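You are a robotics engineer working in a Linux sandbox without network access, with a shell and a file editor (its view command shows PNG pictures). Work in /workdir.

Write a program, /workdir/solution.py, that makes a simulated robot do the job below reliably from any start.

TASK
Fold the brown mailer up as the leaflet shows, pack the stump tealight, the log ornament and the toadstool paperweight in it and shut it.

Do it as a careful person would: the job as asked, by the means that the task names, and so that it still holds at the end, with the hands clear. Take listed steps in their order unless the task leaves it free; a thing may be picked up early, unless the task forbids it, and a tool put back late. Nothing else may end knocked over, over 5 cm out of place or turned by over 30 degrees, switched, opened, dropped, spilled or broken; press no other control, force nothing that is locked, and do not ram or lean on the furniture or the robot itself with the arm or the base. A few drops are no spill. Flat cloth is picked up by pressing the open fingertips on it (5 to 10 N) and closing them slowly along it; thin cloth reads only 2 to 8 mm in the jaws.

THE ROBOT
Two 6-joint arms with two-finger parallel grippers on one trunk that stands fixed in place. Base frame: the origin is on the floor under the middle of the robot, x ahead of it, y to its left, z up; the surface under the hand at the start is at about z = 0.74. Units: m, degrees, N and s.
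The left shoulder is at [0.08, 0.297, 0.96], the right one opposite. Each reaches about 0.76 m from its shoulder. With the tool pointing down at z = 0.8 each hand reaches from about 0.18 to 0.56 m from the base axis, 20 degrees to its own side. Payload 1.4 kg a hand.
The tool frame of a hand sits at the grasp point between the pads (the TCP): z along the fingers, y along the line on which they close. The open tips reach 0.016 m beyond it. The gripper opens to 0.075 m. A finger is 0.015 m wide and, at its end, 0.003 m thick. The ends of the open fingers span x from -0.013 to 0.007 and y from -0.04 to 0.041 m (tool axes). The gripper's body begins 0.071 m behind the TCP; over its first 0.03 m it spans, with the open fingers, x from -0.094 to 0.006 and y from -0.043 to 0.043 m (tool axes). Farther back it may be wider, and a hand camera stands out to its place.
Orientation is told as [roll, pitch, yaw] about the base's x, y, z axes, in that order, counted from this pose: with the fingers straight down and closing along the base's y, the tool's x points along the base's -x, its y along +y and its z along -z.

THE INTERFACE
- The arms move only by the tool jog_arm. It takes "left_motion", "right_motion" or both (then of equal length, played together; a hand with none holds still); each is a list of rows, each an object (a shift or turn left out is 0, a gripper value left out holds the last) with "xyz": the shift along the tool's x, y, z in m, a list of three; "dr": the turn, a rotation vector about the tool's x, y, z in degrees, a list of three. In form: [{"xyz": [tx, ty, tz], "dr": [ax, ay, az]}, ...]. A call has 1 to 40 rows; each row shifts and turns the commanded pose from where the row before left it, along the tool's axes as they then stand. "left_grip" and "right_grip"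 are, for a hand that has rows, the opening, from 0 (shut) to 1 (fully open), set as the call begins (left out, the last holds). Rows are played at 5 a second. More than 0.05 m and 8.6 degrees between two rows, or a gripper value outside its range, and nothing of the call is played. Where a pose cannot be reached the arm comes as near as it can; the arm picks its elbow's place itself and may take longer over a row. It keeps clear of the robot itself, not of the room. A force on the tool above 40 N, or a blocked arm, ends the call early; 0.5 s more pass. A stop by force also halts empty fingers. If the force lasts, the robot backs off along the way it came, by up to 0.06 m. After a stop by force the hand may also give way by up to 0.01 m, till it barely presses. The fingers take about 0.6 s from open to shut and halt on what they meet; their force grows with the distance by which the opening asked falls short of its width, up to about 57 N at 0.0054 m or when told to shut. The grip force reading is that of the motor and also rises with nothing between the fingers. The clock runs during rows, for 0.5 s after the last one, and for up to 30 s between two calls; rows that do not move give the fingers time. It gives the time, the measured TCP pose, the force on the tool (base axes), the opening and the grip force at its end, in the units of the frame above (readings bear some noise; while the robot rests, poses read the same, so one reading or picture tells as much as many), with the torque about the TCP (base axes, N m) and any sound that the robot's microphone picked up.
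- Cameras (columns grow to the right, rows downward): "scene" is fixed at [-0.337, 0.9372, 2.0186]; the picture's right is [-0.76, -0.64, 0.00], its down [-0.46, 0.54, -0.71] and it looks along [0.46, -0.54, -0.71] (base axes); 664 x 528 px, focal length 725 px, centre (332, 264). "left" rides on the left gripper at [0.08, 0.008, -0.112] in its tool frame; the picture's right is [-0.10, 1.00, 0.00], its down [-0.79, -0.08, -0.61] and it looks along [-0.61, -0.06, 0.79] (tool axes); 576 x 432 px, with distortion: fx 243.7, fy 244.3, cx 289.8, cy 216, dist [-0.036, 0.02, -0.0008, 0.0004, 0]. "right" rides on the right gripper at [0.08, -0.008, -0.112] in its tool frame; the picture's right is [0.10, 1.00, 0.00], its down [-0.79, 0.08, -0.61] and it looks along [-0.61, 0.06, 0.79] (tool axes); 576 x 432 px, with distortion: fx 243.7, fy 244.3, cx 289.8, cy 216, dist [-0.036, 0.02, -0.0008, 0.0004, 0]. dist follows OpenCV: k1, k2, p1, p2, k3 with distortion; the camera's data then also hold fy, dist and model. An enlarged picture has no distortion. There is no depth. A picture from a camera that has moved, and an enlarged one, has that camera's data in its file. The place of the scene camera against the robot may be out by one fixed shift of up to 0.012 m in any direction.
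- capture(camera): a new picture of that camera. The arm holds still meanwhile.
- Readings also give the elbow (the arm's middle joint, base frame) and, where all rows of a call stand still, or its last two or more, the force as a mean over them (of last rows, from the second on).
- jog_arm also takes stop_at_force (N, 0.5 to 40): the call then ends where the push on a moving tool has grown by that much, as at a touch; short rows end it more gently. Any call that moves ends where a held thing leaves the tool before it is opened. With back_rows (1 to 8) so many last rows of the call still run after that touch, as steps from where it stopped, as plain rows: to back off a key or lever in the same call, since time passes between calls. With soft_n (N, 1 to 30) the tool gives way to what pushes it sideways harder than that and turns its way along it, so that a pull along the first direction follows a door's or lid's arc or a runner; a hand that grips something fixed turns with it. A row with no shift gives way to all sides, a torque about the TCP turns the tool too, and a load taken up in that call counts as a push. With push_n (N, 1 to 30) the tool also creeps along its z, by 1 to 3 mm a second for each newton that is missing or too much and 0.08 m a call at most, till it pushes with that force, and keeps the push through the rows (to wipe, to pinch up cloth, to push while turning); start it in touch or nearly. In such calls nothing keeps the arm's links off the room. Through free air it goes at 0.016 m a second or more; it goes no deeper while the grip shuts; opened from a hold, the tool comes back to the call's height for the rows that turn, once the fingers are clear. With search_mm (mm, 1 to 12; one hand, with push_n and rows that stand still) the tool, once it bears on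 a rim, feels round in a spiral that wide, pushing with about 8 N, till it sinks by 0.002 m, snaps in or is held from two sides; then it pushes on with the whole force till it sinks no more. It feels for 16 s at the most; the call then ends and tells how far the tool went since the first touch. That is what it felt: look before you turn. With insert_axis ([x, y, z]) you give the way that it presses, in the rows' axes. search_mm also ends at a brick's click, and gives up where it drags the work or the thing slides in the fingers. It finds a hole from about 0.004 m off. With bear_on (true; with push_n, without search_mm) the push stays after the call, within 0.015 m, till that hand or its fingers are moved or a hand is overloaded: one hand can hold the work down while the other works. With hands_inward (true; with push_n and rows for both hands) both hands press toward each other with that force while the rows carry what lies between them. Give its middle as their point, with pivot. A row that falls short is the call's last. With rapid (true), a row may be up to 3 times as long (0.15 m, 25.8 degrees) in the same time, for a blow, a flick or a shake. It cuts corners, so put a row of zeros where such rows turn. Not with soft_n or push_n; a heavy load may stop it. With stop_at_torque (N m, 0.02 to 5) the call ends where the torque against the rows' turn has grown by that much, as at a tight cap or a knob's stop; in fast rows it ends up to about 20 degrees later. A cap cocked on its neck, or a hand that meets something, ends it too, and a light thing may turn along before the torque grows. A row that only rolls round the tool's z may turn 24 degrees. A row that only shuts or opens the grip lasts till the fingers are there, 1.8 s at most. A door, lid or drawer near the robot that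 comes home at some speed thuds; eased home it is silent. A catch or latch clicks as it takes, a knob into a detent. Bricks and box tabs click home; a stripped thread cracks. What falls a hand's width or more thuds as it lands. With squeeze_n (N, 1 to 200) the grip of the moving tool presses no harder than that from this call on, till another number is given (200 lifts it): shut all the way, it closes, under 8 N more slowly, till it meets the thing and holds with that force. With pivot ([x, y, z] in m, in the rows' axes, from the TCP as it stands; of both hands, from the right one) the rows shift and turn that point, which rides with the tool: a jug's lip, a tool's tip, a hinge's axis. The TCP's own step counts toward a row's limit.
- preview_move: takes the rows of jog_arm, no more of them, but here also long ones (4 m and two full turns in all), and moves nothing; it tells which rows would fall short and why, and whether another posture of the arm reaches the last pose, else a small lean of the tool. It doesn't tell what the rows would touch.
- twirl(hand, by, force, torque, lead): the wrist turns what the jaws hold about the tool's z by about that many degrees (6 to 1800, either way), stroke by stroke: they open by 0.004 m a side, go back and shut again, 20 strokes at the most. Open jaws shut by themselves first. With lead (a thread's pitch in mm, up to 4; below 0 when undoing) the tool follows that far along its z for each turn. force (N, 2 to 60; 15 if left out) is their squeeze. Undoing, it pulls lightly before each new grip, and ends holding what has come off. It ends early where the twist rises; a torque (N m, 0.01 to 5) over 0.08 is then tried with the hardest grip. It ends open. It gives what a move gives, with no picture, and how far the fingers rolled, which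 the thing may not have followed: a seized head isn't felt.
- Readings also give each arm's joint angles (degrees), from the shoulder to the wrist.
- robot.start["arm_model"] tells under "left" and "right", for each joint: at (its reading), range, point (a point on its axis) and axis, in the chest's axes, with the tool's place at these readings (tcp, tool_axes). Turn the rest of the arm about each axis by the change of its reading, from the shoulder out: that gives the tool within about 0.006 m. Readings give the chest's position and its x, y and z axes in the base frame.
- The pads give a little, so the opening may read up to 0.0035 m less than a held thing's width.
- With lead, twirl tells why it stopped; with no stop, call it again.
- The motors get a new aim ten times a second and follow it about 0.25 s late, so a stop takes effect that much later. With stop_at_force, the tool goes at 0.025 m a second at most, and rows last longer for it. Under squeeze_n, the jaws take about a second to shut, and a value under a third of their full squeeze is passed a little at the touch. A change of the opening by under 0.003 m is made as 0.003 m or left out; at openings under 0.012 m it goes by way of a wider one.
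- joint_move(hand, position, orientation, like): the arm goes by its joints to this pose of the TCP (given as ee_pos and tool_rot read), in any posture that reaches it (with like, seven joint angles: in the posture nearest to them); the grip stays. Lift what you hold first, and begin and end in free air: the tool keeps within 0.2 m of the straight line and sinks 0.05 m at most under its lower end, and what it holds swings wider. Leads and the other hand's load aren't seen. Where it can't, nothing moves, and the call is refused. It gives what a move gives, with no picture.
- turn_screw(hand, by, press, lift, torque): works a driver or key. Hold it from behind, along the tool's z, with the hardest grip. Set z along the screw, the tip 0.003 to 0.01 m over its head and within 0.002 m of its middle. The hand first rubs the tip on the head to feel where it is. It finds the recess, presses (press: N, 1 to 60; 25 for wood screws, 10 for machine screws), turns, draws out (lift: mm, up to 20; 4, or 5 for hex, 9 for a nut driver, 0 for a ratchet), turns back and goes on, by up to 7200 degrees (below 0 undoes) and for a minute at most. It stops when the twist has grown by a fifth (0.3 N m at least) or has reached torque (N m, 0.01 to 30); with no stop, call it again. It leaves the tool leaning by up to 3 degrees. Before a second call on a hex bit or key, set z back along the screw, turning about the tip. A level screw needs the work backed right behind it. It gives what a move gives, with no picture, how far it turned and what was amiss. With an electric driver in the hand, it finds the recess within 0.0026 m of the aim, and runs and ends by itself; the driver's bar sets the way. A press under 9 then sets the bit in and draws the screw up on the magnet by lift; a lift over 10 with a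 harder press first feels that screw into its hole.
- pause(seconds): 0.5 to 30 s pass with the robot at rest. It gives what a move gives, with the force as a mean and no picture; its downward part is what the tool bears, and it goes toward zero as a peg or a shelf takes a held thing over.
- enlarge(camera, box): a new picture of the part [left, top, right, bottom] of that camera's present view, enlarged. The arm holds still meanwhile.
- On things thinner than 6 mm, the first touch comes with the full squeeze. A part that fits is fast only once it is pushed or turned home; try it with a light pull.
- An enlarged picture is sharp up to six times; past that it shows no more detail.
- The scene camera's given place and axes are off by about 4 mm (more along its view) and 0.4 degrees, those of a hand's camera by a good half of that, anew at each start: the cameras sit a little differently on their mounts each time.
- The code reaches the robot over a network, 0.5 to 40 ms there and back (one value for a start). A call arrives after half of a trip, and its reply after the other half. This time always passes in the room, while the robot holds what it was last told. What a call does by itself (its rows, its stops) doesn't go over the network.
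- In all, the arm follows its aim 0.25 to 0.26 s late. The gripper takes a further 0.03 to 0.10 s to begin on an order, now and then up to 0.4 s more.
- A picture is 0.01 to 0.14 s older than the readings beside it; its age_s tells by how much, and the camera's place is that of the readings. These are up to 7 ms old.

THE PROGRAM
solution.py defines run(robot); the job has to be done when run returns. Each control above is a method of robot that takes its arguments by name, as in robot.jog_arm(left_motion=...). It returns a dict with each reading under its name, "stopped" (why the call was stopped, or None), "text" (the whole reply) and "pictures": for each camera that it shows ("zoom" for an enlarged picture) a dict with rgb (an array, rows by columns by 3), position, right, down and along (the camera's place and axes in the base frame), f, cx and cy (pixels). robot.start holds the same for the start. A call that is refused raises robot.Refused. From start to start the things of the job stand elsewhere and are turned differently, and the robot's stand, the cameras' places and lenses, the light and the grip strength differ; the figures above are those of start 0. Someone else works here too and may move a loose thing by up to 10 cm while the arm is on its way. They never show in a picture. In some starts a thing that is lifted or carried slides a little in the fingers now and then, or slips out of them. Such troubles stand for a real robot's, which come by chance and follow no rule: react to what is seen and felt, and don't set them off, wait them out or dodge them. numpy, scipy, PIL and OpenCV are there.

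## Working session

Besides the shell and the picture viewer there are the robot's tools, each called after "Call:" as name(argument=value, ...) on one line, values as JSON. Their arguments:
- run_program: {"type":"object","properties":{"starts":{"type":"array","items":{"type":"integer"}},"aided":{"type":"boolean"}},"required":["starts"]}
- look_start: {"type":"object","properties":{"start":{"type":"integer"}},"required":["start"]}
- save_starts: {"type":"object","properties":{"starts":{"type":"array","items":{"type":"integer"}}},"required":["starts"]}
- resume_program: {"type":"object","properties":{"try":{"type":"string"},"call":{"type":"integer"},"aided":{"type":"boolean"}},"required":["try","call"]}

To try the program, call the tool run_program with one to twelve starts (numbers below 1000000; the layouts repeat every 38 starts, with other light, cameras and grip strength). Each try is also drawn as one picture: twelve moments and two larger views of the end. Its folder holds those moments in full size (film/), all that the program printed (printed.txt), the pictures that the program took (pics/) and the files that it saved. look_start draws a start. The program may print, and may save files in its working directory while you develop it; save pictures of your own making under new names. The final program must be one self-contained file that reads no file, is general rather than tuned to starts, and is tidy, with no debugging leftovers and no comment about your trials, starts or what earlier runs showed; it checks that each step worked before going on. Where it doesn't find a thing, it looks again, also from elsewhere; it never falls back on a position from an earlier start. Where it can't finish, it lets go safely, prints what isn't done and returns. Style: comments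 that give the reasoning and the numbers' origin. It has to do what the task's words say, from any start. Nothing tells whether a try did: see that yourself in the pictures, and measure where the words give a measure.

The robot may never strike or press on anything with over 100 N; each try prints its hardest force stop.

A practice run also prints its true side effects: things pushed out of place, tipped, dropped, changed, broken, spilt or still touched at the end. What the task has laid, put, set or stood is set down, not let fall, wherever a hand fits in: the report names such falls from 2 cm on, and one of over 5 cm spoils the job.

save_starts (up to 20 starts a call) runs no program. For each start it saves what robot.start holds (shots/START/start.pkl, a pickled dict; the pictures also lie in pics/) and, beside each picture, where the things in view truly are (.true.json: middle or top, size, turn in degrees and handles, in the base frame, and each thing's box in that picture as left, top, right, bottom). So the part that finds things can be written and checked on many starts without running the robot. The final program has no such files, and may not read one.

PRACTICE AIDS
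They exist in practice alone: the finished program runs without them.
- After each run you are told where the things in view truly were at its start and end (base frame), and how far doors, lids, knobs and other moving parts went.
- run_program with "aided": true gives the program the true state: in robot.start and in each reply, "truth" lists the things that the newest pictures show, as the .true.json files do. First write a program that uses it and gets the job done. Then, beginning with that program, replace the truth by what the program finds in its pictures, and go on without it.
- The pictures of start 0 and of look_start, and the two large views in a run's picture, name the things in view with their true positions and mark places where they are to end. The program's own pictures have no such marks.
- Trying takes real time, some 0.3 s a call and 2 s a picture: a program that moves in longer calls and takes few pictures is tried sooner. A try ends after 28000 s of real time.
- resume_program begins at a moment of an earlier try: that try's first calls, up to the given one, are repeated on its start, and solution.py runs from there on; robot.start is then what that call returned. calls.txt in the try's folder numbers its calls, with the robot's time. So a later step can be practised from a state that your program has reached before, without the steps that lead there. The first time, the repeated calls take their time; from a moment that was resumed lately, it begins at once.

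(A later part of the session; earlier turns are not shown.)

```bash
cd /workdir && wc -l src/*.py dev/x0.py && cat build.sh && cat src/a_geom.py
```

```text
   245 src/a_geom.py
   119 src/b_belief.py
   395 src/c_vision.py
   198 src/d_motion.py
   124 src/e_watch.py
   199 src/f_porter.py
   494 src/g_fold.py
   162 src/h_job.py
    96 dev/x0.py
  2032 total
#!/bin/bash
# usage: build.sh devfile...   (no argument: the final program)
cd /workdir; cat src/*.py > solution.py; if [ $# -gt 0 ]; then cat dev/x0.py >> solution.py; for f in "$@"; do cat dev/$f.py >> solution.py; done; fi; python3 -m py_compile solution.py
from contextlib import contextmanager, suppress
from functools import partial

import cv2
import numpy as np
from scipy.ndimage import gaussian_filter1d, map_coordinates
from scipy.spatial import cKDTree

# Lengths are in mm and angles in degrees everywhere but at the robot's interface.

# ------------------------------------------------------------------ rotations

UP = np.array([0., 0., 1.])
DOWNWARD = np.diag([-1., 1., -1.])      # the tool's axes at roll = pitch = yaw = 0


def turn(vector):
    """Rotation matrix of a rotation vector."""
    return cv2.Rodrigues(np.radians(np.asarray(vector, float)))[0]


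def turn_vector(R):
    return np.degrees(cv2.Rodrigues(np.ascontiguousarray(R))[0][:, 0])


def rx(angle):
    return turn((angle, 0, 0))


def ry(angle):
    return turn((0, angle, 0))


def rz(angle):
    return turn((0, 0, angle))


def cos(angle):
    return np.cos(np.radians(angle))


def sin(angle):
    return np.sin(np.radians(angle))


def wrap(angle):
    return (angle + 180) % 360 - 180


def unit(v):
    return v / np.linalg.norm(v, axis=-1, keepdims=True)


def cross(a, b):
    """np.cross for single vectors, without its overhead."""
    return np.array([a[1] * b[2] - a[2] * b[1], a[2] * b[0] - a[0] * b[2], a[0] * b[1] - a[1] * b[0]])


def attitude(yaw, lean=0, roll=0):
    """Tool axes. The fingers' fins point toward yaw and the camera sits opposite; lean
    swings the tips toward yaw, roll swings them toward yaw + 90."""
    return rz(yaw) @ rx(roll) @ ry(-lean) @ DOWNWARD


def blend(a, b, share):
    """The pose that lies this share of the way from a to b."""
    return a[0] + share * (b[0] - a[0]), a[1] @ turn(share * turn_vector(a[1].T @ b[1]))


# ------------------------------------------------------------------- the arms

HANDS = ('left', 'right')
SIDE = {'left': 1, 'right': -1}
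# Link sizes and joint ranges are those of robot.start["arm_model"], the ranges less 2 degrees.
# The elbow is also kept bent: near full stretch it cannot follow its command.
WRIST = np.array([-44., 0., -166.3])    # where the last two axes meet, in the tool frame
UPPER_ARM, FOREARM, WRIST_LINK = 264., 252.3, 74.
JOINT_RANGE = np.array([[-145, 145], [-88, 118], [25, 175], [-88, 88], [-88, 88], [-118, 118]])


def joints(hand, p, R):
    """Angles, points and axes of the six joints for a tool pose; None if it is out of reach."""
    wrist = p + R @ WRIST
    foot = np.array([60., 300. * SIDE[hand], 960.])
    swing = np.arctan2(wrist[1] - foot[1], wrist[0] - foot[0])
    out = np.array([np.cos(swing), np.sin(swing), 0.])
    across = np.array([-out[1], out[0], 0.])
    z = R[:, 2]
    link_pitch = np.arctan2(z @ out, z[2]) % (2 * np.pi)
    link = np.sin(link_pitch) * out + np.cos(link_pitch) * UP
    fifth = cross(link, across)
    shoulder, fourth = foot + 20 * out, wrist - WRIST_LINK * link
    span = fourth - shoulder
    length = np.linalg.norm(span)
    cosine = (UPPER_ARM ** 2 + length ** 2 - FOREARM ** 2) / (2 * UPPER_ARM * length)
    if abs(cosine) > 1:
        return None
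    upper_pitch = np.arctan2(span @ out, span[2]) - np.arccos(cosine)
    elbow = shoulder + UPPER_ARM * (np.sin(upper_pitch) * out + np.cos(upper_pitch) * UP)
    fore = fourth - elbow
    fore_pitch = np.arctan2(fore @ out, fore[2]) % (2 * np.pi) + np.radians(13.76)   # the forearm's crank
    spin = np.arctan2(-R[:, 0] @ cross(z, fifth), -R[:, 0] @ fifth)
    angles = np.degrees([swing, upper_pitch, fore_pitch - upper_pitch, link_pitch - fore_pitch,
                         np.arcsin(np.clip(z @ across, -1, 1)), spin])
    return (angles, np.array([foot, shoulder, elbow, fourth, wrist, wrist]),
            np.array([UP, across, across, across, fifth, z]))


def joint_margin(hand, p, R):
    """Degrees left to the nearest joint limit."""
    solution = joints(hand, p, R)
    if solution is None:
        return -99.
    return np.minimum(solution[0] - JOINT_RANGE[:, 0], JOINT_RANGE[:, 1] - solution[0]).min()


def block(x0, x1, y0, y1, z0, z1):
    return np.array([[x, y, z] for x in (x0, x1) for y in (y0, y1) for z in (z0, z1)], float)


def fingers(opening):
    """The fingers and their carrier as convex pieces in the tool frame."""
    def cut(side, z, x0, x1, thickness):
        return [[x, side * (opening / 2 + y), z] for x in (x0, x1) for y in (0, thickness)]
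    pieces = [block(-94, 6, -43, 43, -92, -68)]
    for s in (1, -1):
        pieces.append(np.array(cut(s, 16, -7, 5, 2.5) + cut(s, -10, -28, 6, 7) + cut(s, -42, -58, 6, 19), float))
        pieces.append(np.array(cut(s, -42, -58, 6, 19) + cut(s, -58, -96, 6, 19) + cut(s, -68, -96, 6, 19), float))
    return pieces


def hand_points(opening):
    """Points all over the hand, its camera and its wrist in the tool frame."""
    pieces = fingers(opening) + [block(68, 105, -22, 22, -140, -100), block(-74, -14, -30, 30, -200, -92)]
    return np.unique(np.concatenate([(piece[:, None] + piece[None]).reshape(-1, 3) / 2 for piece in pieces]), axis=0)


def off_chest(points):
    """Distance to the slab that carries the arms, as the scene camera shows it."""
    return np.linalg.norm(np.maximum(abs(points - (55, 0, 835)) - (122, 440, 30), 0), axis=-1).min()


# ----------------------------------------------------------------- the mailer

# The blank, measured on enlarged pictures of it lying flat. Its frame has the origin on the
# table under the middle of the base, u along the base's length and v toward the lid.
TABLE = 740.
CARD = 3.


def cut_blank():
    """name: (parent panel, a point of the crease, its axis, outline), parents first."""
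    def symmetric(half):
        return half + [(-u, v) for u, v in half][::-1]
    ear = [(89.8, 56.5), (137, 56.5), (141, 60.5), (141, 95.5), (116, 110.5), (89.8, 110.5)]
    wing = [(82.2, 116), (90, 116), (98, 119.5), (106, 125), (119, 139), (133, 160), (133, 194), (82.2, 211)]
    outer = [(93.3, -55.3), (152.3, -55.3), (152.3, 55.3), (93.3, 55.3)]
    top = [(152.3, -52), (159, -51.5), (159, 51.5), (152.3, 52)]
    inner = [(159, -51.5), (217.5, -48.8), (217.5, 48.8), (159, 51.5)]
    tuck = [(78, 218), (78, 249), (76.3, 257.4), (71.6, 264.6), (64.4, 269.3), (56, 271)]
    front = [(3.5, -103.5), (8, -107), (10, -113), (91.3, -113), (91.3, -54)]
    # The base has no crease of its own; its angle tells how far it is tipped up about the back one.
    panels = {'base': (None, (0, 54), (-1, 0), symmetric([(93.3, -54), (93.3, 54)])),
              'front': ('base', (0, -54), (-1, 0), symmetric(front)),
              'back': ('base', (0, 54), (1, 0), symmetric([(91.3, 54), (91.3, 113)])),
              'lid': ('back', (0, 113), (1, 0), symmetric([(82.5, 113), (82.5, 218)])),
              'tuck': ('lid', (0, 218), (1, 0), symmetric(tuck))}
    for end, s in (('+', 1), ('-', -1)):
        for name, parent, crease, outline, flip in (
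                ('front ear', 'front', 89.8, ear, -1), ('back ear', 'back', 89.8, ear, 1),
                ('wing', 'lid', 82.2, wing, 1), ('outer', 'base', 93.3, outer, 1),
                ('top', 'outer' + end, 152.3, top, 1), ('inner', 'top' + end, 159, inner, 1)):
            panels[name + end] = (parent, (s * crease, 0), (0, -s), [(s * u, flip * v) for u, v in outline][::s * flip])
    return {name: (parent, np.array([*point, 0.]), np.array([*axis, 0.]), np.array(outline, float))
            for name, (parent, point, axis, outline) in panels.items()}


PANELS = cut_blank()
CREASES = list(PANELS)
SLOTS = [np.array([(u - 2.2, v - 11), (u - 2.2, v + 11), (u + 2.2, v + 11), (u + 2.2, v - 11)])
         for u in (-87.3, 87.3) for v in (-28.5, 28.5)]


def fold(angles):
    """Per panel the (R, t) that carries a point of the flat blank's mid-plane into the mailer's frame."""
    placed = {}
    for name, (parent, point, axis, _) in PANELS.items():
        (R, t), Q = placed.get(parent, (np.eye(3), UP * CARD / 2)), turn(axis * angles.get(name, 0))
        placed[name] = R @ Q, R @ (point - Q @ point) + t
    return placed


def within(outline, points):
    a, b = outline[None], np.roll(outline, -1, 0)[None]
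    x, y = points[:, :1], points[:, 1:2]
    with np.errstate(divide='ignore', invalid='ignore'):
        left_of = x < a[..., 0] + (y - a[..., 1]) * (b[..., 0] - a[..., 0]) / (b[..., 1] - a[..., 1])
    return (((a[..., 1] > y) != (b[..., 1] > y)) & left_of).sum(1) % 2 == 1


def rim(outline, step=4.):
    """Points along an anticlockwise outline, and the outward normal at each."""
    points, normals = [], []
    for a, b in zip(outline, np.roll(outline, -1, 0)):
        count = max(1, round(np.linalg.norm(b - a) / step))
        points += [a + (b - a) * (i + .5) / count for i in range(count)]
        normals += [unit(b - a) @ [[0, -1], [1, 0]]] * count
    return np.array(points), np.array(normals)


def cut_edges():
    """Per panel, points on its cut edges with their outward normals."""
    edges = {}
    for name, (*_, outline) in PANELS.items():
        points, normals = rim(outline)
        cut = ~np.any([within(other[3], points + .6 * normals) for other in PANELS.values()], 0)
        if name.startswith('inner'):        # the tabs stand out of this edge
            cut &= ~((abs(points[:, 0]) > 217) & (abs(abs(points[:, 1]) - 29) < 12))
        parts = [(points[cut], normals[cut])] + [rim(slot) for slot in SLOTS if name == 'base']
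        edges[name] = tuple(np.pad(np.concatenate(part), ((0, 0), (0, 1))) for part in zip(*parts))
    return edges


def face_points(outline, step=10):
    """Points all over a panel."""
    grid = np.stack(np.meshgrid(*map(np.arange, outline.min(0), outline.max(0), (step, step))), -1).reshape(-1, 2)
    return np.pad(np.r_[rim(outline, step)[0], grid[within(outline, grid)]], ((0, 0), (0, 1)))


EDGES = cut_edges()
FACES = {name: face_points(outline) for name, (*_, outline) in PANELS.items()}


# ------------------------------------------------------------ the three things

def rings(*sections):
    """Points round the z axis, for each (radius, height)."""
    return np.array([[r * cos(a), r * sin(a), z] for r, z in sections for a in range(0, 360, 20)])


# Convex shapes as measured in the pictures, standing on z = 0. The log lies along x.
LOG, STUMP, TOADSTOOL = 'log ornament', 'stump tealight', 'toadstool paperweight'
SHAPES = {LOG: rings((10.3, -35), (10.3, 35)) @ ry(90) + 10 * UP,
          STUMP: rings((25.5, 0), (23, 20)),
          TOADSTOOL: rings((20, 0), (23, 6), (19, 14), (9, 20))}
```

```bash
cd /workdir && cat src/b_belief.py src/c_vision.py
```

```text
# ------------------------------------------------- what is known of the errors

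def tool_reading(reply, hand):
    roll, pitch, yaw = reply[hand + '_tool_rot']
    return np.array(reply[hand + '_ee_pos']) * 1000, rz(yaw) @ ry(pitch) @ rx(roll) @ DOWNWARD


def hinge_twist(point, axis):
    """(w, v) such that a point X moves by w x X + v for each degree about this axis."""
    return np.radians(np.r_[axis, cross(point, axis)])


class Belief:
    """A Gaussian over the arms' and cameras' errors, the mailer's place and its crease angles.

    The hands lie several degrees off their readings, mostly through offsets of the joints and
    flex under the arm's weight. Every picture of the mailer, whose shape is known, measures that."""

    def __init__(self):
        terms = [('scene', 0, [5, 5, 7, .5, .5, .5]),           # shift and turn, as the cameras are specified
                 ('jitter', 0, [1] * 6),                        # what is left over, anew for each picture
                 ('mailer', 0, [300, 300, 180]),
                 ('creases', 0, [.2] * len(CREASES))]
        for hand in HANDS:
            terms += [(hand + ' offset', 0, [3] * 6),
                      (hand + ' flex', [0, .05, 0, .55, .75, 2], [.01, .1, .1, .3, .3, 1]),     # degrees per N m
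                      (hand + ' foot', [0, 0, 0, 0, -.6, 0], [9, 7, 5, .4, .4, .01]),
                      (hand + ' mount', 0, [1.5, 1.5, 2.5, .2, .2, .2])]
        self.at, means, spreads = {}, [], []
        for name, mean, spread in terms:
            self.at[name] = slice(len(means), len(means) + len(spread))
            means += list(np.broadcast_to(mean, len(spread)))
            spreads += spread
        self.x, self.P = np.array(means, float), np.diag(np.square(spreads))

    def index(self, crease):
        return self.at['creases'].start + CREASES.index(crease)

    def reset(self, where, mean, spread):
        """Forget these terms and start them anew."""
        where = np.atleast_1d(np.arange(len(self.x))[where])
        self.P[where, :] = self.P[:, where] = 0
        self.x[where], self.P[where, where] = mean, np.square(spread)

    def loosen(self, where, spread):
        where = np.atleast_1d(np.arange(len(self.x))[where])
        self.P[where, where] += np.square(spread)

    def angles(self, x=None):
        return dict(zip(CREASES, (self.x if x is None else x)[self.at['creases']]))

    def frame(self, x=None):
        """The mailer's (R, t) in the base frame."""
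        cx, cy, yaw = (self.x if x is None else x)[self.at['mailer']]
        return rz(yaw), np.array([cx, cy, TABLE])

    def arm_error(self, hand, p, R, x):
        """The rigid motion (Q, t) from the read to the true hand, and its twists by the terms."""
        twists = np.zeros((len(x), 6))
        solution = joints(hand, p, R)
        if solution is None:
            return np.eye(3), np.zeros(3), twists
        _, points, axes = solution
        # The links' weights in N, where they act, and the last joint that carries each.
        weights = ((14.4, points[1:3].mean(0), 1), (9.6, points[2:4].mean(0), 2), (4.6, points[3:5].mean(0), 3),
                   (3.9, points[4], 4), (7.4, p + R @ [-40, 0, -100], 5))
        foot = x[self.at[hand + ' foot']]
        Q = turn(foot[3:])
        t = points[0] - Q @ points[0] + foot[:3]
        twists[self.at[hand + ' foot']] = np.r_[np.eye(6)[3:], [hinge_twist(points[0], a) for a in np.eye(3)]]
        for j, (offset, flex) in enumerate(zip(x[self.at[hand + ' offset']], x[self.at[hand + ' flex']])):
            torque = sum(-w * cross(c - points[j], UP) @ axes[j] for w, c, last in weights if last >= j) / 1000
            twist = hinge_twist(Q @ points[j] + t, Q @ axes[j])
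            twists[self.at[hand + ' offset'].start + j] = twist
            twists[self.at[hand + ' flex'].start + j] = twist * torque
            step = turn(axes[j] * (offset + flex * torque))
            Q, t = Q @ step, t + Q @ (points[j] - step @ points[j])
        return Q, t, twists

    def true_pose(self, hand, p, R):
        Q, t, _ = self.arm_error(hand, p, R, self.x)
        return Q @ p + t, Q @ R

    def read_pose(self, hand, p, R):
        """The reading at which the hand truly has this pose."""
        guess = p, R
        for _ in range(4):
            Q, t, _ = self.arm_error(hand, *guess, self.x)
            guess = Q.T @ (p - t), Q.T @ R
        return guess

    def camera(self, view, x):
        """The true place and axes of a view's camera, and their twists by the terms."""
        if view.name == 'scene':
            Q, t, twists = np.eye(3), np.zeros(3), np.zeros((len(x), 6))
        else:
            Q, t, twists = self.arm_error(view.name, *view.tool, x)
        c, R = Q @ view.position + t, Q @ view.axes
        for term in ('scene' if view.name == 'scene' else view.name + ' mount', 'jitter'):
            error = x[self.at[term]]
            c, R = c + R @ error[:3], R @ turn(error[3:])
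            twists[self.at[term]] = np.r_[np.c_[np.zeros((3, 3)), R.T], [hinge_twist(c, a) for a in R.T]]
        return c, R, twists

    def panels(self, x):
        """Per panel its (R, t) in the base frame and its twists by the terms."""
        M, origin = self.frame(x)
        slide = np.zeros((len(x), 6))
        slide[self.at['mailer']] = [*np.eye(6)[3:5], hinge_twist(origin, UP)]
        placed = {}
        for name, (R, t) in fold(self.angles(x)).items():
            R, t = M @ R, M @ t + origin
            parent, point, axis, _ = PANELS[name]
            twists = (placed[parent][2] if parent else slide).copy()
            twists[self.index(name)] = hinge_twist(R @ point + t, R @ axis)
            placed[name] = R, t, twists
        return placed


# -------------------------------------------------------------------- pictures

class View:
    """One picture with its camera's data."""

    def __init__(self, name, picture, reply):
        self.name, self.rgb = name, picture['rgb']
        self.height, self.width = self.rgb.shape[:2]
        self.focal = np.array([picture['f'], picture.get('fy', picture['f'])])
        self.centre = np.array([picture['cx'], picture['cy']])
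        self.distortion = picture.get('dist', (0, 0, 0, 0))
        self.position = np.array(picture['position']) * 1000
        U, _, V = np.linalg.svd(np.stack([picture['right'], picture['down'], picture['along']], 1))
        self.axes = U @ V
        # Card is brown. Red less blue is linear in the light, so it places an edge without bias;
        # their ratio ignores shadows, so it tells regions apart.
        colour = self.rgb.astype(np.float32)
        self.warmth = colour[..., 0] - colour[..., 2]
        smooth = cv2.GaussianBlur(colour, (0, 0), 1.5) + 4
        self.hue = np.log(smooth[..., 0] / smooth[..., 2])
        self.hidden = np.zeros((self.height, self.width), np.uint8)
        for hand in HANDS:
            p, R = tool_reading(reply, hand)
            for piece in fingers(reply[hand + '_width'] * 1000):
                self.hide(piece @ R.T + p, 4 if hand == name else 12)
            arm = joints(hand, p, R)
            if hand == name:
                self.tool = p, R
            elif arm is not None:
                links = np.r_[arm[1][1:5], [p + R @ (-44, 0, -110), p + R @ (80, 0, -125)]]
                for ball in np.linspace(links[:-1], links[1:], 10).reshape(-1, 1, 3):
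                    self.hide(ball, 35)

    def redness(self):
        """About 0 for card, wood and grey, and well above for the toadstool's cap."""
        colour = np.log(cv2.GaussianBlur(self.rgb.astype(np.float32), (0, 0), 1) + 4)
        return colour[..., 0] + colour[..., 2] - 2 * colour[..., 1]

    def pixels(self, local):
        """Pixels of points given in the camera's axes."""
        depth = np.maximum(local[..., 2], 10)
        x, y = local[..., 0] / depth, local[..., 1] / depth
        k1, k2, p1, p2 = self.distortion[:4]
        r2 = np.minimum(x * x + y * y, 4)
        gain = 1 + k1 * r2 + k2 * r2 * r2
        bent = [x * gain + 2 * p1 * x * y + p2 * (r2 + 2 * x * x), y * gain + p1 * (r2 + 2 * y * y) + 2 * p2 * x * y]
        return np.stack(bent, -1) * self.focal + self.centre

    def hide(self, piece, margin):
        """Mark the pixels that a convex piece covers, widened by a margin in mm."""
        local = (piece - self.position) @ self.axes
        if local[:, 2].max() > 10:
            hull = cv2.convexHull(self.pixels(local).clip(-9000, 9000).astype(np.int32))
            cv2.fillConvexPoly(self.hidden, hull, 1)
            cv2.polylines(self.hidden, [np.r_[hull, hull]], True, 1, 1 + int(2 * margin * self.focal[0] / max(local[:, 2].max(), 100)))

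    def shows(self, uv):
        """Which pixels lie in the picture and are not covered by the robot."""
        inside = (uv > 3).all(-1) & (uv[..., 0] < self.width - 4) & (uv[..., 1] < self.height - 4)
        return inside & (self.lookup(self.hidden, uv) == 0)

    def lookup(self, image, uv):
        return image[(uv[..., 1] + .5).astype(int).clip(0, self.height - 1),
                     (uv[..., 0] + .5).astype(int).clip(0, self.width - 1)]


def card_hits(placed, c, points, skip):
    """Along the rays from c through the points (at 1), the nearest hit on a panel other than skip."""
    nearest = np.full(len(points), np.inf)
    for name, (R, t, _) in placed.items():
        eye, rays = (c - t) @ R, (points - c) @ R
        with np.errstate(divide='ignore', invalid='ignore'):
            reach = -eye[2] / rays[:, 2]
        outline = PANELS[name][3]
        spot = eye[:2] + np.nan_to_num(reach, posinf=0, neginf=0)[:, None] * rays[:, :2]
        hit = (reach > 0) & (skip != name) & (spot > outline.min(0)).all(1) & (spot < outline.max(0)).all(1)
        hit[hit] = within(outline, spot[hit])
        nearest[hit] = np.minimum(nearest[hit], reach[hit])
    return nearest


class Outline:
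    """The mailer's edges as a view should show them, given the terms x."""

    def __init__(self, belief, view, x):
        c, axes, camera_twists = belief.camera(view, x)
        placed = belief.panels(x)
        points, normals, tangents, names = [], [], [], []
        for name, (R, t, _) in placed.items():
            p, n = EDGES[name]
            facing = UP * np.sign((c - t) @ R[:, 2])        # take the rim of the face that is seen
            points.append((p + facing * CARD / 2) @ R.T + t)
            normals.append(n @ R.T)
            tangents.append(np.cross(n, UP) @ R.T)
            names += [name] * len(p)
        points, normals, tangents = map(np.concatenate, (points, normals, tangents))
        names = np.array(names)
        local = (points - c) @ axes
        uv = view.pixels(local)
        seen = view.shows(uv) & (local[:, 2] > 20)
        behind = np.full(len(points), np.inf)
        behind[seen] = card_hits(placed, c, points[seen] + 1.5 * normals[seen], names[seen])
        gap = (behind - 1) * np.linalg.norm(local, axis=1)
        seen &= gap > -1
        points, normals, tangents, local = points[seen], normals[seen], tangents[seen], local[seen]
        self.uv, self.names = uv[seen], names[seen]
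        self.on_card = np.isfinite(behind[seen])
        self.along = unit(view.pixels(local + tangents @ axes) - self.uv)
        self.out = self.along @ [[0, -1], [1, 0]]
        self.out *= np.sign(((view.pixels(local + normals @ axes) - self.uv) * self.out).sum(1))[:, None]
        # Where the dark cut face is turned to the camera, the picture darkens outward whatever lies behind.
        self.either_way = self.on_card & ((unit(c - points) * normals).sum(1) < .25)
        # Pixels by which each point moves for a unit of each term.
        self.shift = np.zeros((len(points), 2, len(x)))
        for k in (0, 1):
            slope = np.stack([view.pixels(local + .5 * a)[:, k] - view.pixels(local - .5 * a)[:, k] for a in axes], 1)
            wrench = np.c_[np.cross(points, slope), slope]
            for name, (*_, twists) in placed.items():
                mine = self.names == name
                self.shift[mine, k] = wrench[mine] @ (twists - camera_twists).T
        self.slope = np.einsum('ik,ikn->in', self.out, self.shift)

    def spread(self, P):
        """How far the edges may lie from their expected place, in pixels."""
        return np.sqrt(((self.slope @ P) * self.slope).sum(1))

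    def search(self, view, reach):
        """Offsets of the edges found across the outline within reach pixels, and their weights."""
        image = cv2.GaussianBlur(view.warmth, (0, 0), max(.7, reach / 10))
        steps = np.arange(-reach, reach + .1, .5)
        spots = self.uv[:, None] + self.out[:, None] * steps[None, :, None]
        profile = sum(map_coordinates(image, (spots + k * self.along[:, None]).T[::-1], order=1, mode='nearest').T
                      for k in (-1.5, 0, 1.5))
        drop = -gaussian_filter1d(profile, 1.2, axis=1, order=1)
        drop[self.either_way] = abs(drop[self.either_way])
        rows = np.arange(len(drop))
        best = np.argmax(drop * np.exp(-.5 * (steps / reach) ** 2), 1).clip(1, len(steps) - 2)
        before, peak, after = (drop[rows, best + k] for k in (-1, 0, 1))
        offset = steps[best] + .5 * np.clip(.5 * (before - after) / np.minimum(before - 2 * peak + after, -1e-6), -1, 1)
        strong = max(np.percentile(peak, 70), 1e-3) * np.where(self.on_card, .4, .8)
        return offset, np.clip(peak / strong, 0, 1) ** 2


def lock_on(belief, view, x, rng):
    """Find the outline roughly: try guesses drawn from the belief and narrow down on the best."""
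    P = belief.P
    for _ in range(8):
        outline = Outline(belief, view, x)
        free = np.flatnonzero(~outline.on_card)[::2]
        if len(free) < 15:
            break
        band = np.percentile(outline.spread(P), 70)
        if band < 2:
            break
        values, vectors = np.linalg.eigh(P)
        guesses = rng.standard_normal((1200, len(x))) @ (vectors * np.sqrt(values.clip(0))).T
        guesses[0] = 0
        uv = outline.uv[free] + (guesses @ outline.shift[free].reshape(-1, len(x)).T).reshape(len(guesses), -1, 2)
        step = outline.out[free] * np.clip(band / 2, 3, 14)
        contrast = view.lookup(view.hue, uv - step) - view.lookup(view.hue, uv + step)
        score = (np.clip(contrast / .6, -1, 1) * view.shows(uv)).sum(1)
        best = guesses[np.argsort(-score)[:40]]
        # Keep only what moves the outline, so that unseen terms stay at their means.
        J = outline.slope[free]
        gain = np.linalg.solve(np.linalg.inv(belief.P) + J.T @ J / len(free) * 25, J.T @ J / len(free) * 25)
        x = belief.x + gain @ (x + best[:10].mean(0) - belief.x)
        P = .6 * np.cov(best.T) + .12 * P
    return x


def fit_outline(belief, view, x, reaches):
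    """Iterated Kalman update on the outline's edges. Returns the terms, their covariance, the
    outline and for each of its points how well the picture bears it out (0 to 1)."""
    prior = np.linalg.inv(belief.P)
    for reach in reaches:
        outline = Outline(belief, view, x)
        if len(outline.uv) < 20:
            return None
        offset, strength = outline.search(view, reach)
        J, step = outline.slope, np.zeros(len(x))
        tolerance = max(.7, reach / 5)
        for _ in range(6):
            support = strength / (1 + ((offset - J @ step) / (1.5 * tolerance)) ** 2) ** 2
            weight = support / (1.2 * tolerance) ** 2
            information = prior + J.T @ (J * weight[:, None])
            step = np.linalg.solve(information, J.T @ (weight * offset) + prior @ (belief.x - x))
        x = x + step
    return x, np.linalg.inv(information), outline, support


def table_map(belief, view, image, grid, z=TABLE):
    """An image as it falls on a level plane, sampled at the grid's (x, y), and where it is seen."""
    c, R, _ = belief.camera(view, belief.x)
    local = (np.dstack([grid, np.full(grid.shape[:2], z)]) - c) @ R
    uv = view.pixels(local).astype(np.float32)
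    return cv2.remap(image, uv[..., 0], uv[..., 1], cv2.INTER_LINEAR), view.shows(uv) & (local[..., 2] > 20)


def find_blank(belief, view):
    """The flat blank's (x, y, yaw) and the share of its outline that the view bears out."""
    cell, half = 4., 72
    grid = np.stack(np.meshgrid(np.arange(-100, 960, cell), np.arange(-640, 680, cell), indexing='ij'), -1)
    hue, seen = table_map(belief, view, view.hue, grid, TABLE + CARD)
    points, normals = (np.concatenate([edges[k] for edges in EDGES.values()])[:, :2] for k in (0, 1))
    free = ~np.any([within(panel[3], points + 8 * normals) for panel in PANELS.values()], 0)
    points, normals = points[free][::2], normals[free][::2]
    # Contrast across the outline for 24 directions, so that trying a place is a sum of shifted maps.
    contrast = []
    for direction in range(0, 360, 15):
        dx, dy = round(2 * cos(direction)), round(2 * sin(direction))
        inner, outer = (np.roll(hue, (s * dx, s * dy), (0, 1)) for s in (1, -1))
        contrast.append(np.clip((inner - outer) / .6, -1, 1) * seen)
    rows, columns = hue.shape[0] - 2 * half, hue.shape[1] - 2 * half
    best = (-1, None)
    for yaw in range(-180, 180, 3):
        R = rz(yaw)[:2, :2]
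        corners = np.round(points @ R.T / cell).astype(int) + half
        turned = normals @ R.T
        directions = np.round(np.degrees(np.arctan2(turned[:, 1], turned[:, 0])) / 15).astype(int) % 24
        score = sum(contrast[d][i:i + rows, j:j + columns] for (i, j), d in zip(corners.clip(0, 2 * half), directions))
        i, j = np.unravel_index(score.argmax(), score.shape)
        best = max(best, (score[i, j] / len(points), (*grid[i + half, j + half], yaw)))
    return best[1], best[0]


# ----------------------------------------------------------------- silhouettes

CELL = 5.
GRID = np.stack(np.meshgrid(np.arange(100, 950, CELL), np.arange(-750, 750, CELL), indexing='ij'), -1)
HUE_STEP = .72      # from the table to the card; a colour cast shifts both alike


def disc(radius):
    cells = np.arange(-(radius // CELL), radius // CELL + 1) * CELL
    return (np.hypot(*np.meshgrid(cells, cells)) <= radius).astype(np.uint8)


def climb(score, x, steps):
    """The nearest maximum of score, by trying each of the steps either way, ever smaller."""
    best = score(x)
    for scale in (8, 4, 2, 1):
        for _ in range(12):
            before = best
            for step in np.r_[steps, -steps]:
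                trial = score(x + scale * step)
                if trial > best:
                    best, x = trial, x + scale * step
            if best == before:
                break
    return x


def laid(points, place):
    """Points of a thing's own frame in the base frame, for the thing at (x, y, yaw) on the table."""
    return points @ rz(place[2]).T + (*place[:2], TABLE)


def card_outlines(place, angles):
    return [laid(PANELS[name][3] @ R[:, :2].T + t, place) for name, (R, t) in fold(angles).items()]


def card_points(place, angles):
    return laid(np.concatenate([FACES[name] @ R.T + t for name, (R, t) in fold(angles).items()]), place)


class Sight:
    """A view read by regions. Unlike edges, these lead back from far off and tell a flap that
    stands from one that lies; so regions serve to find and to check, and edges to measure."""

    def __init__(self, belief, view, card_hue, table=None):
        self.view = view
        self.eye, self.axes, _ = belief.camera(view, belief.x)
        # The tone is 0 for the table and 1 for card. The grey robot and the white leaflet lie between
        # and count neither way; nor does what lies off the table, where floor and wall look like card.
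        self.tone = 1 + (view.hue - card_hue) / HUE_STEP
        self.valid = view.hidden == 0
        if table is not None:
            self.valid &= self.mask([table]) > 0
        self.evidence = (np.interp(self.tone, (.2, .35, .5, .7), (-1, 0, 0, 1)) * self.valid).astype(np.float32)

    def pixels(self, points):
        return self.view.pixels((points - self.eye) @ self.axes)

    def mask(self, outlines, convex=False):
        mask = np.zeros_like(self.view.hidden)
        for outline in outlines:
            corners = (16 * self.pixels(outline)).clip(-1e6, 1e6).astype(np.int32)
            cv2.fillPoly(mask, [cv2.convexHull(corners) if convex else corners], 1, shift=4)
        return mask

    def scale(self, point):
        """mm per pixel at a point."""
        return np.linalg.norm(point - self.eye) / self.view.focal[0]

    def cover(self, outlines, convex=False):
        """The pixels of card less those of table that the outlines cover."""
        mask = self.mask(outlines, convex)
        return cv2.mean(self.evidence, mask)[0] * cv2.countNonZero(mask)

    def samples(self, points):
        """The evidence at these points, 0 where they are not in view."""
        local = (points - self.eye) @ self.axes
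        uv = self.view.pixels(local)
        return self.view.lookup(self.evidence, uv) * (self.view.shows(uv) & (local[..., 2] > 20))

    def on_grid(self, image, z=0):
        """An image as it falls on the cells of GRID at this height, and which cells it shows from above 25 degrees."""
        points = np.dstack([GRID, np.full(GRID.shape[:2], TABLE + z)])
        uv = self.pixels(points)
        seen = self.view.shows(uv) & ((points - self.eye) @ self.axes[:, 2] > 20) & (unit(self.eye - points)[..., 2] > sin(25))
        return self.view.lookup(image, uv), seen


def card_hue(belief, view):
    """The card's hue in a view that the belief fits; the upper part, as an arm may cover some of it."""
    sight = Sight(belief, view, 0)
    card = sight.mask(card_outlines(belief.x[belief.at['mailer']], belief.angles())) > 0
    return np.percentile(view.hue[card & sight.valid], 70) - .01


def on_card(sights, points):
    """The share of card, as against table, that the views show at points (..., n, 3)."""
    evidence = np.concatenate([sight.samples(points) for sight in sights], -1)
    return evidence.clip(0).sum(-1) / (abs(evidence).sum(-1) + 1)


def likely_places(sights, place, angles):
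    """Places within 160 mm and 96 degrees of place where the mailer best falls on card, in all views at once."""
    points = card_points(np.zeros(3), angles)[::9] - TABLE * UP
    shifts = np.stack(np.meshgrid(*[np.arange(-160, 161, 16)] * 2, 0), -1).reshape(-1, 1, 3)
    options = []
    for yaw in place[2] + np.arange(-96, 97, 8):
        score = sum(sight.samples(laid(points, (*place[:2], yaw)) + shifts).sum(1) for sight in sights)
        options.append((score.max(), *(place[:2] + shifts[score.argmax(), 0, :2]), yaw))
    return np.array(sorted(options)[-4:])[:, 1:]


def map_table(sights, place):
    """From views of the blank at place: the table top's outline, and for each y of GRID the x at which
    the free top ends, at the leaflet's foot or else at the wall."""
    bare = np.zeros(GRID.shape[:2], np.uint8)
    for sight in sights:
        tone, seen = sight.on_grid(sight.tone)
        bare |= seen & (tone < .2)
    bare = cv2.morphologyEx(bare, cv2.MORPH_OPEN, disc(10))
    blank = np.zeros_like(bare)
    for outline in card_outlines(place, {}):
        cv2.fillPoly(blank, [np.round((outline[:, :2] - GRID[0, 0]) / CELL)[:, ::-1].astype(np.int32)], 1)
    # Close the holes that the blank and the things leave; other blue things in the room stay apart.
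    labels = cv2.connectedComponents(cv2.morphologyEx(bare | blank, cv2.MORPH_CLOSE, disc(45), borderValue=0))[1]
    top = labels == np.median(labels[blank > 0])
    corners = cv2.convexHull(GRID[top & (bare > 0)].astype(np.float32))[:, 0]
    outline = np.pad(rim(corners.astype(float), 20)[0], ((0, 0), (0, 1)), constant_values=TABLE)
    return outline, np.where(~top & (GRID[..., 0] > 520), GRID[..., 0], GRID[-1, 0, 0]).min(0)


def find_things(sight, mailer):
    """name: (quality, (x, y, yaw)) for the things that a view shows on the table beside the mailer's outlines."""
    view = sight.view
    known = sight.valid & (cv2.dilate(sight.mask(mailer), np.ones((7, 7))) == 0)
    sight.evidence = sight.evidence * known
    # Each thing fills a disc of 8 mm radius, and none reaches a ring of 50 mm.
    evidence, seen = sight.on_grid(sight.evidence, 10)
    core, around = (cv2.filter2D(evidence * seen, -1, kernel / kernel.sum()) for kernel in (disc(8), disc(55) - np.pad(disc(45), 2)))
    promise = np.where((core > .5) & (around < -.3), core - around, 0)
    found = {}
    for _ in range(8):
        if promise.max() == 0:
            break
        spot = GRID[np.unravel_index(promise.argmax(), promise.shape)]
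        promise[np.linalg.norm(GRID - spot, axis=-1) < 40] = 0
        fits = {name: fit_thing(sight, known, name, spot) for name in SHAPES}
        name = max(fits, key=lambda name: fits[name][0])
        if name != LOG and fits[name][0] > 0:       # the two round ones differ by their colour
            inside = sight.mask([laid(SHAPES[name], fits[name][1])], True) > 0
            name = TOADSTOOL if np.median(view.redness()[inside]) > .35 else STUMP
        if fits[name][0] > found.get(name, (.55,))[0]:
            found[name] = fits[name]
    return found


def fit_thing(sight, known, name, spot):
    """How well a thing's silhouette stands out from the table near spot (1 at best), and its place."""
    def cover(place):
        return sight.cover([laid(SHAPES[name], place)], True)
    place = max((np.r_[spot, yaw] for yaw in range(0, 180 if name == LOG else 1, 20)), key=cover)
    place = climb(cover, place, np.diag([.8, .8, 1.5])[:3 if name == LOG else 2])
    inside = sight.mask([laid(SHAPES[name], place)], True)
    width = 2 * round(8 / sight.scale(np.r_[spot, TABLE])) + 1
    border = (cv2.dilate(inside, np.ones((width, width))) > inside) & known
    if sight.view.shows(sight.pixels(laid(SHAPES[name], place))).mean() < .8 or not border.any():
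        return 0, place
    return (sight.evidence[inside > 0].mean() - sight.evidence[border].mean()) / 2, place
```

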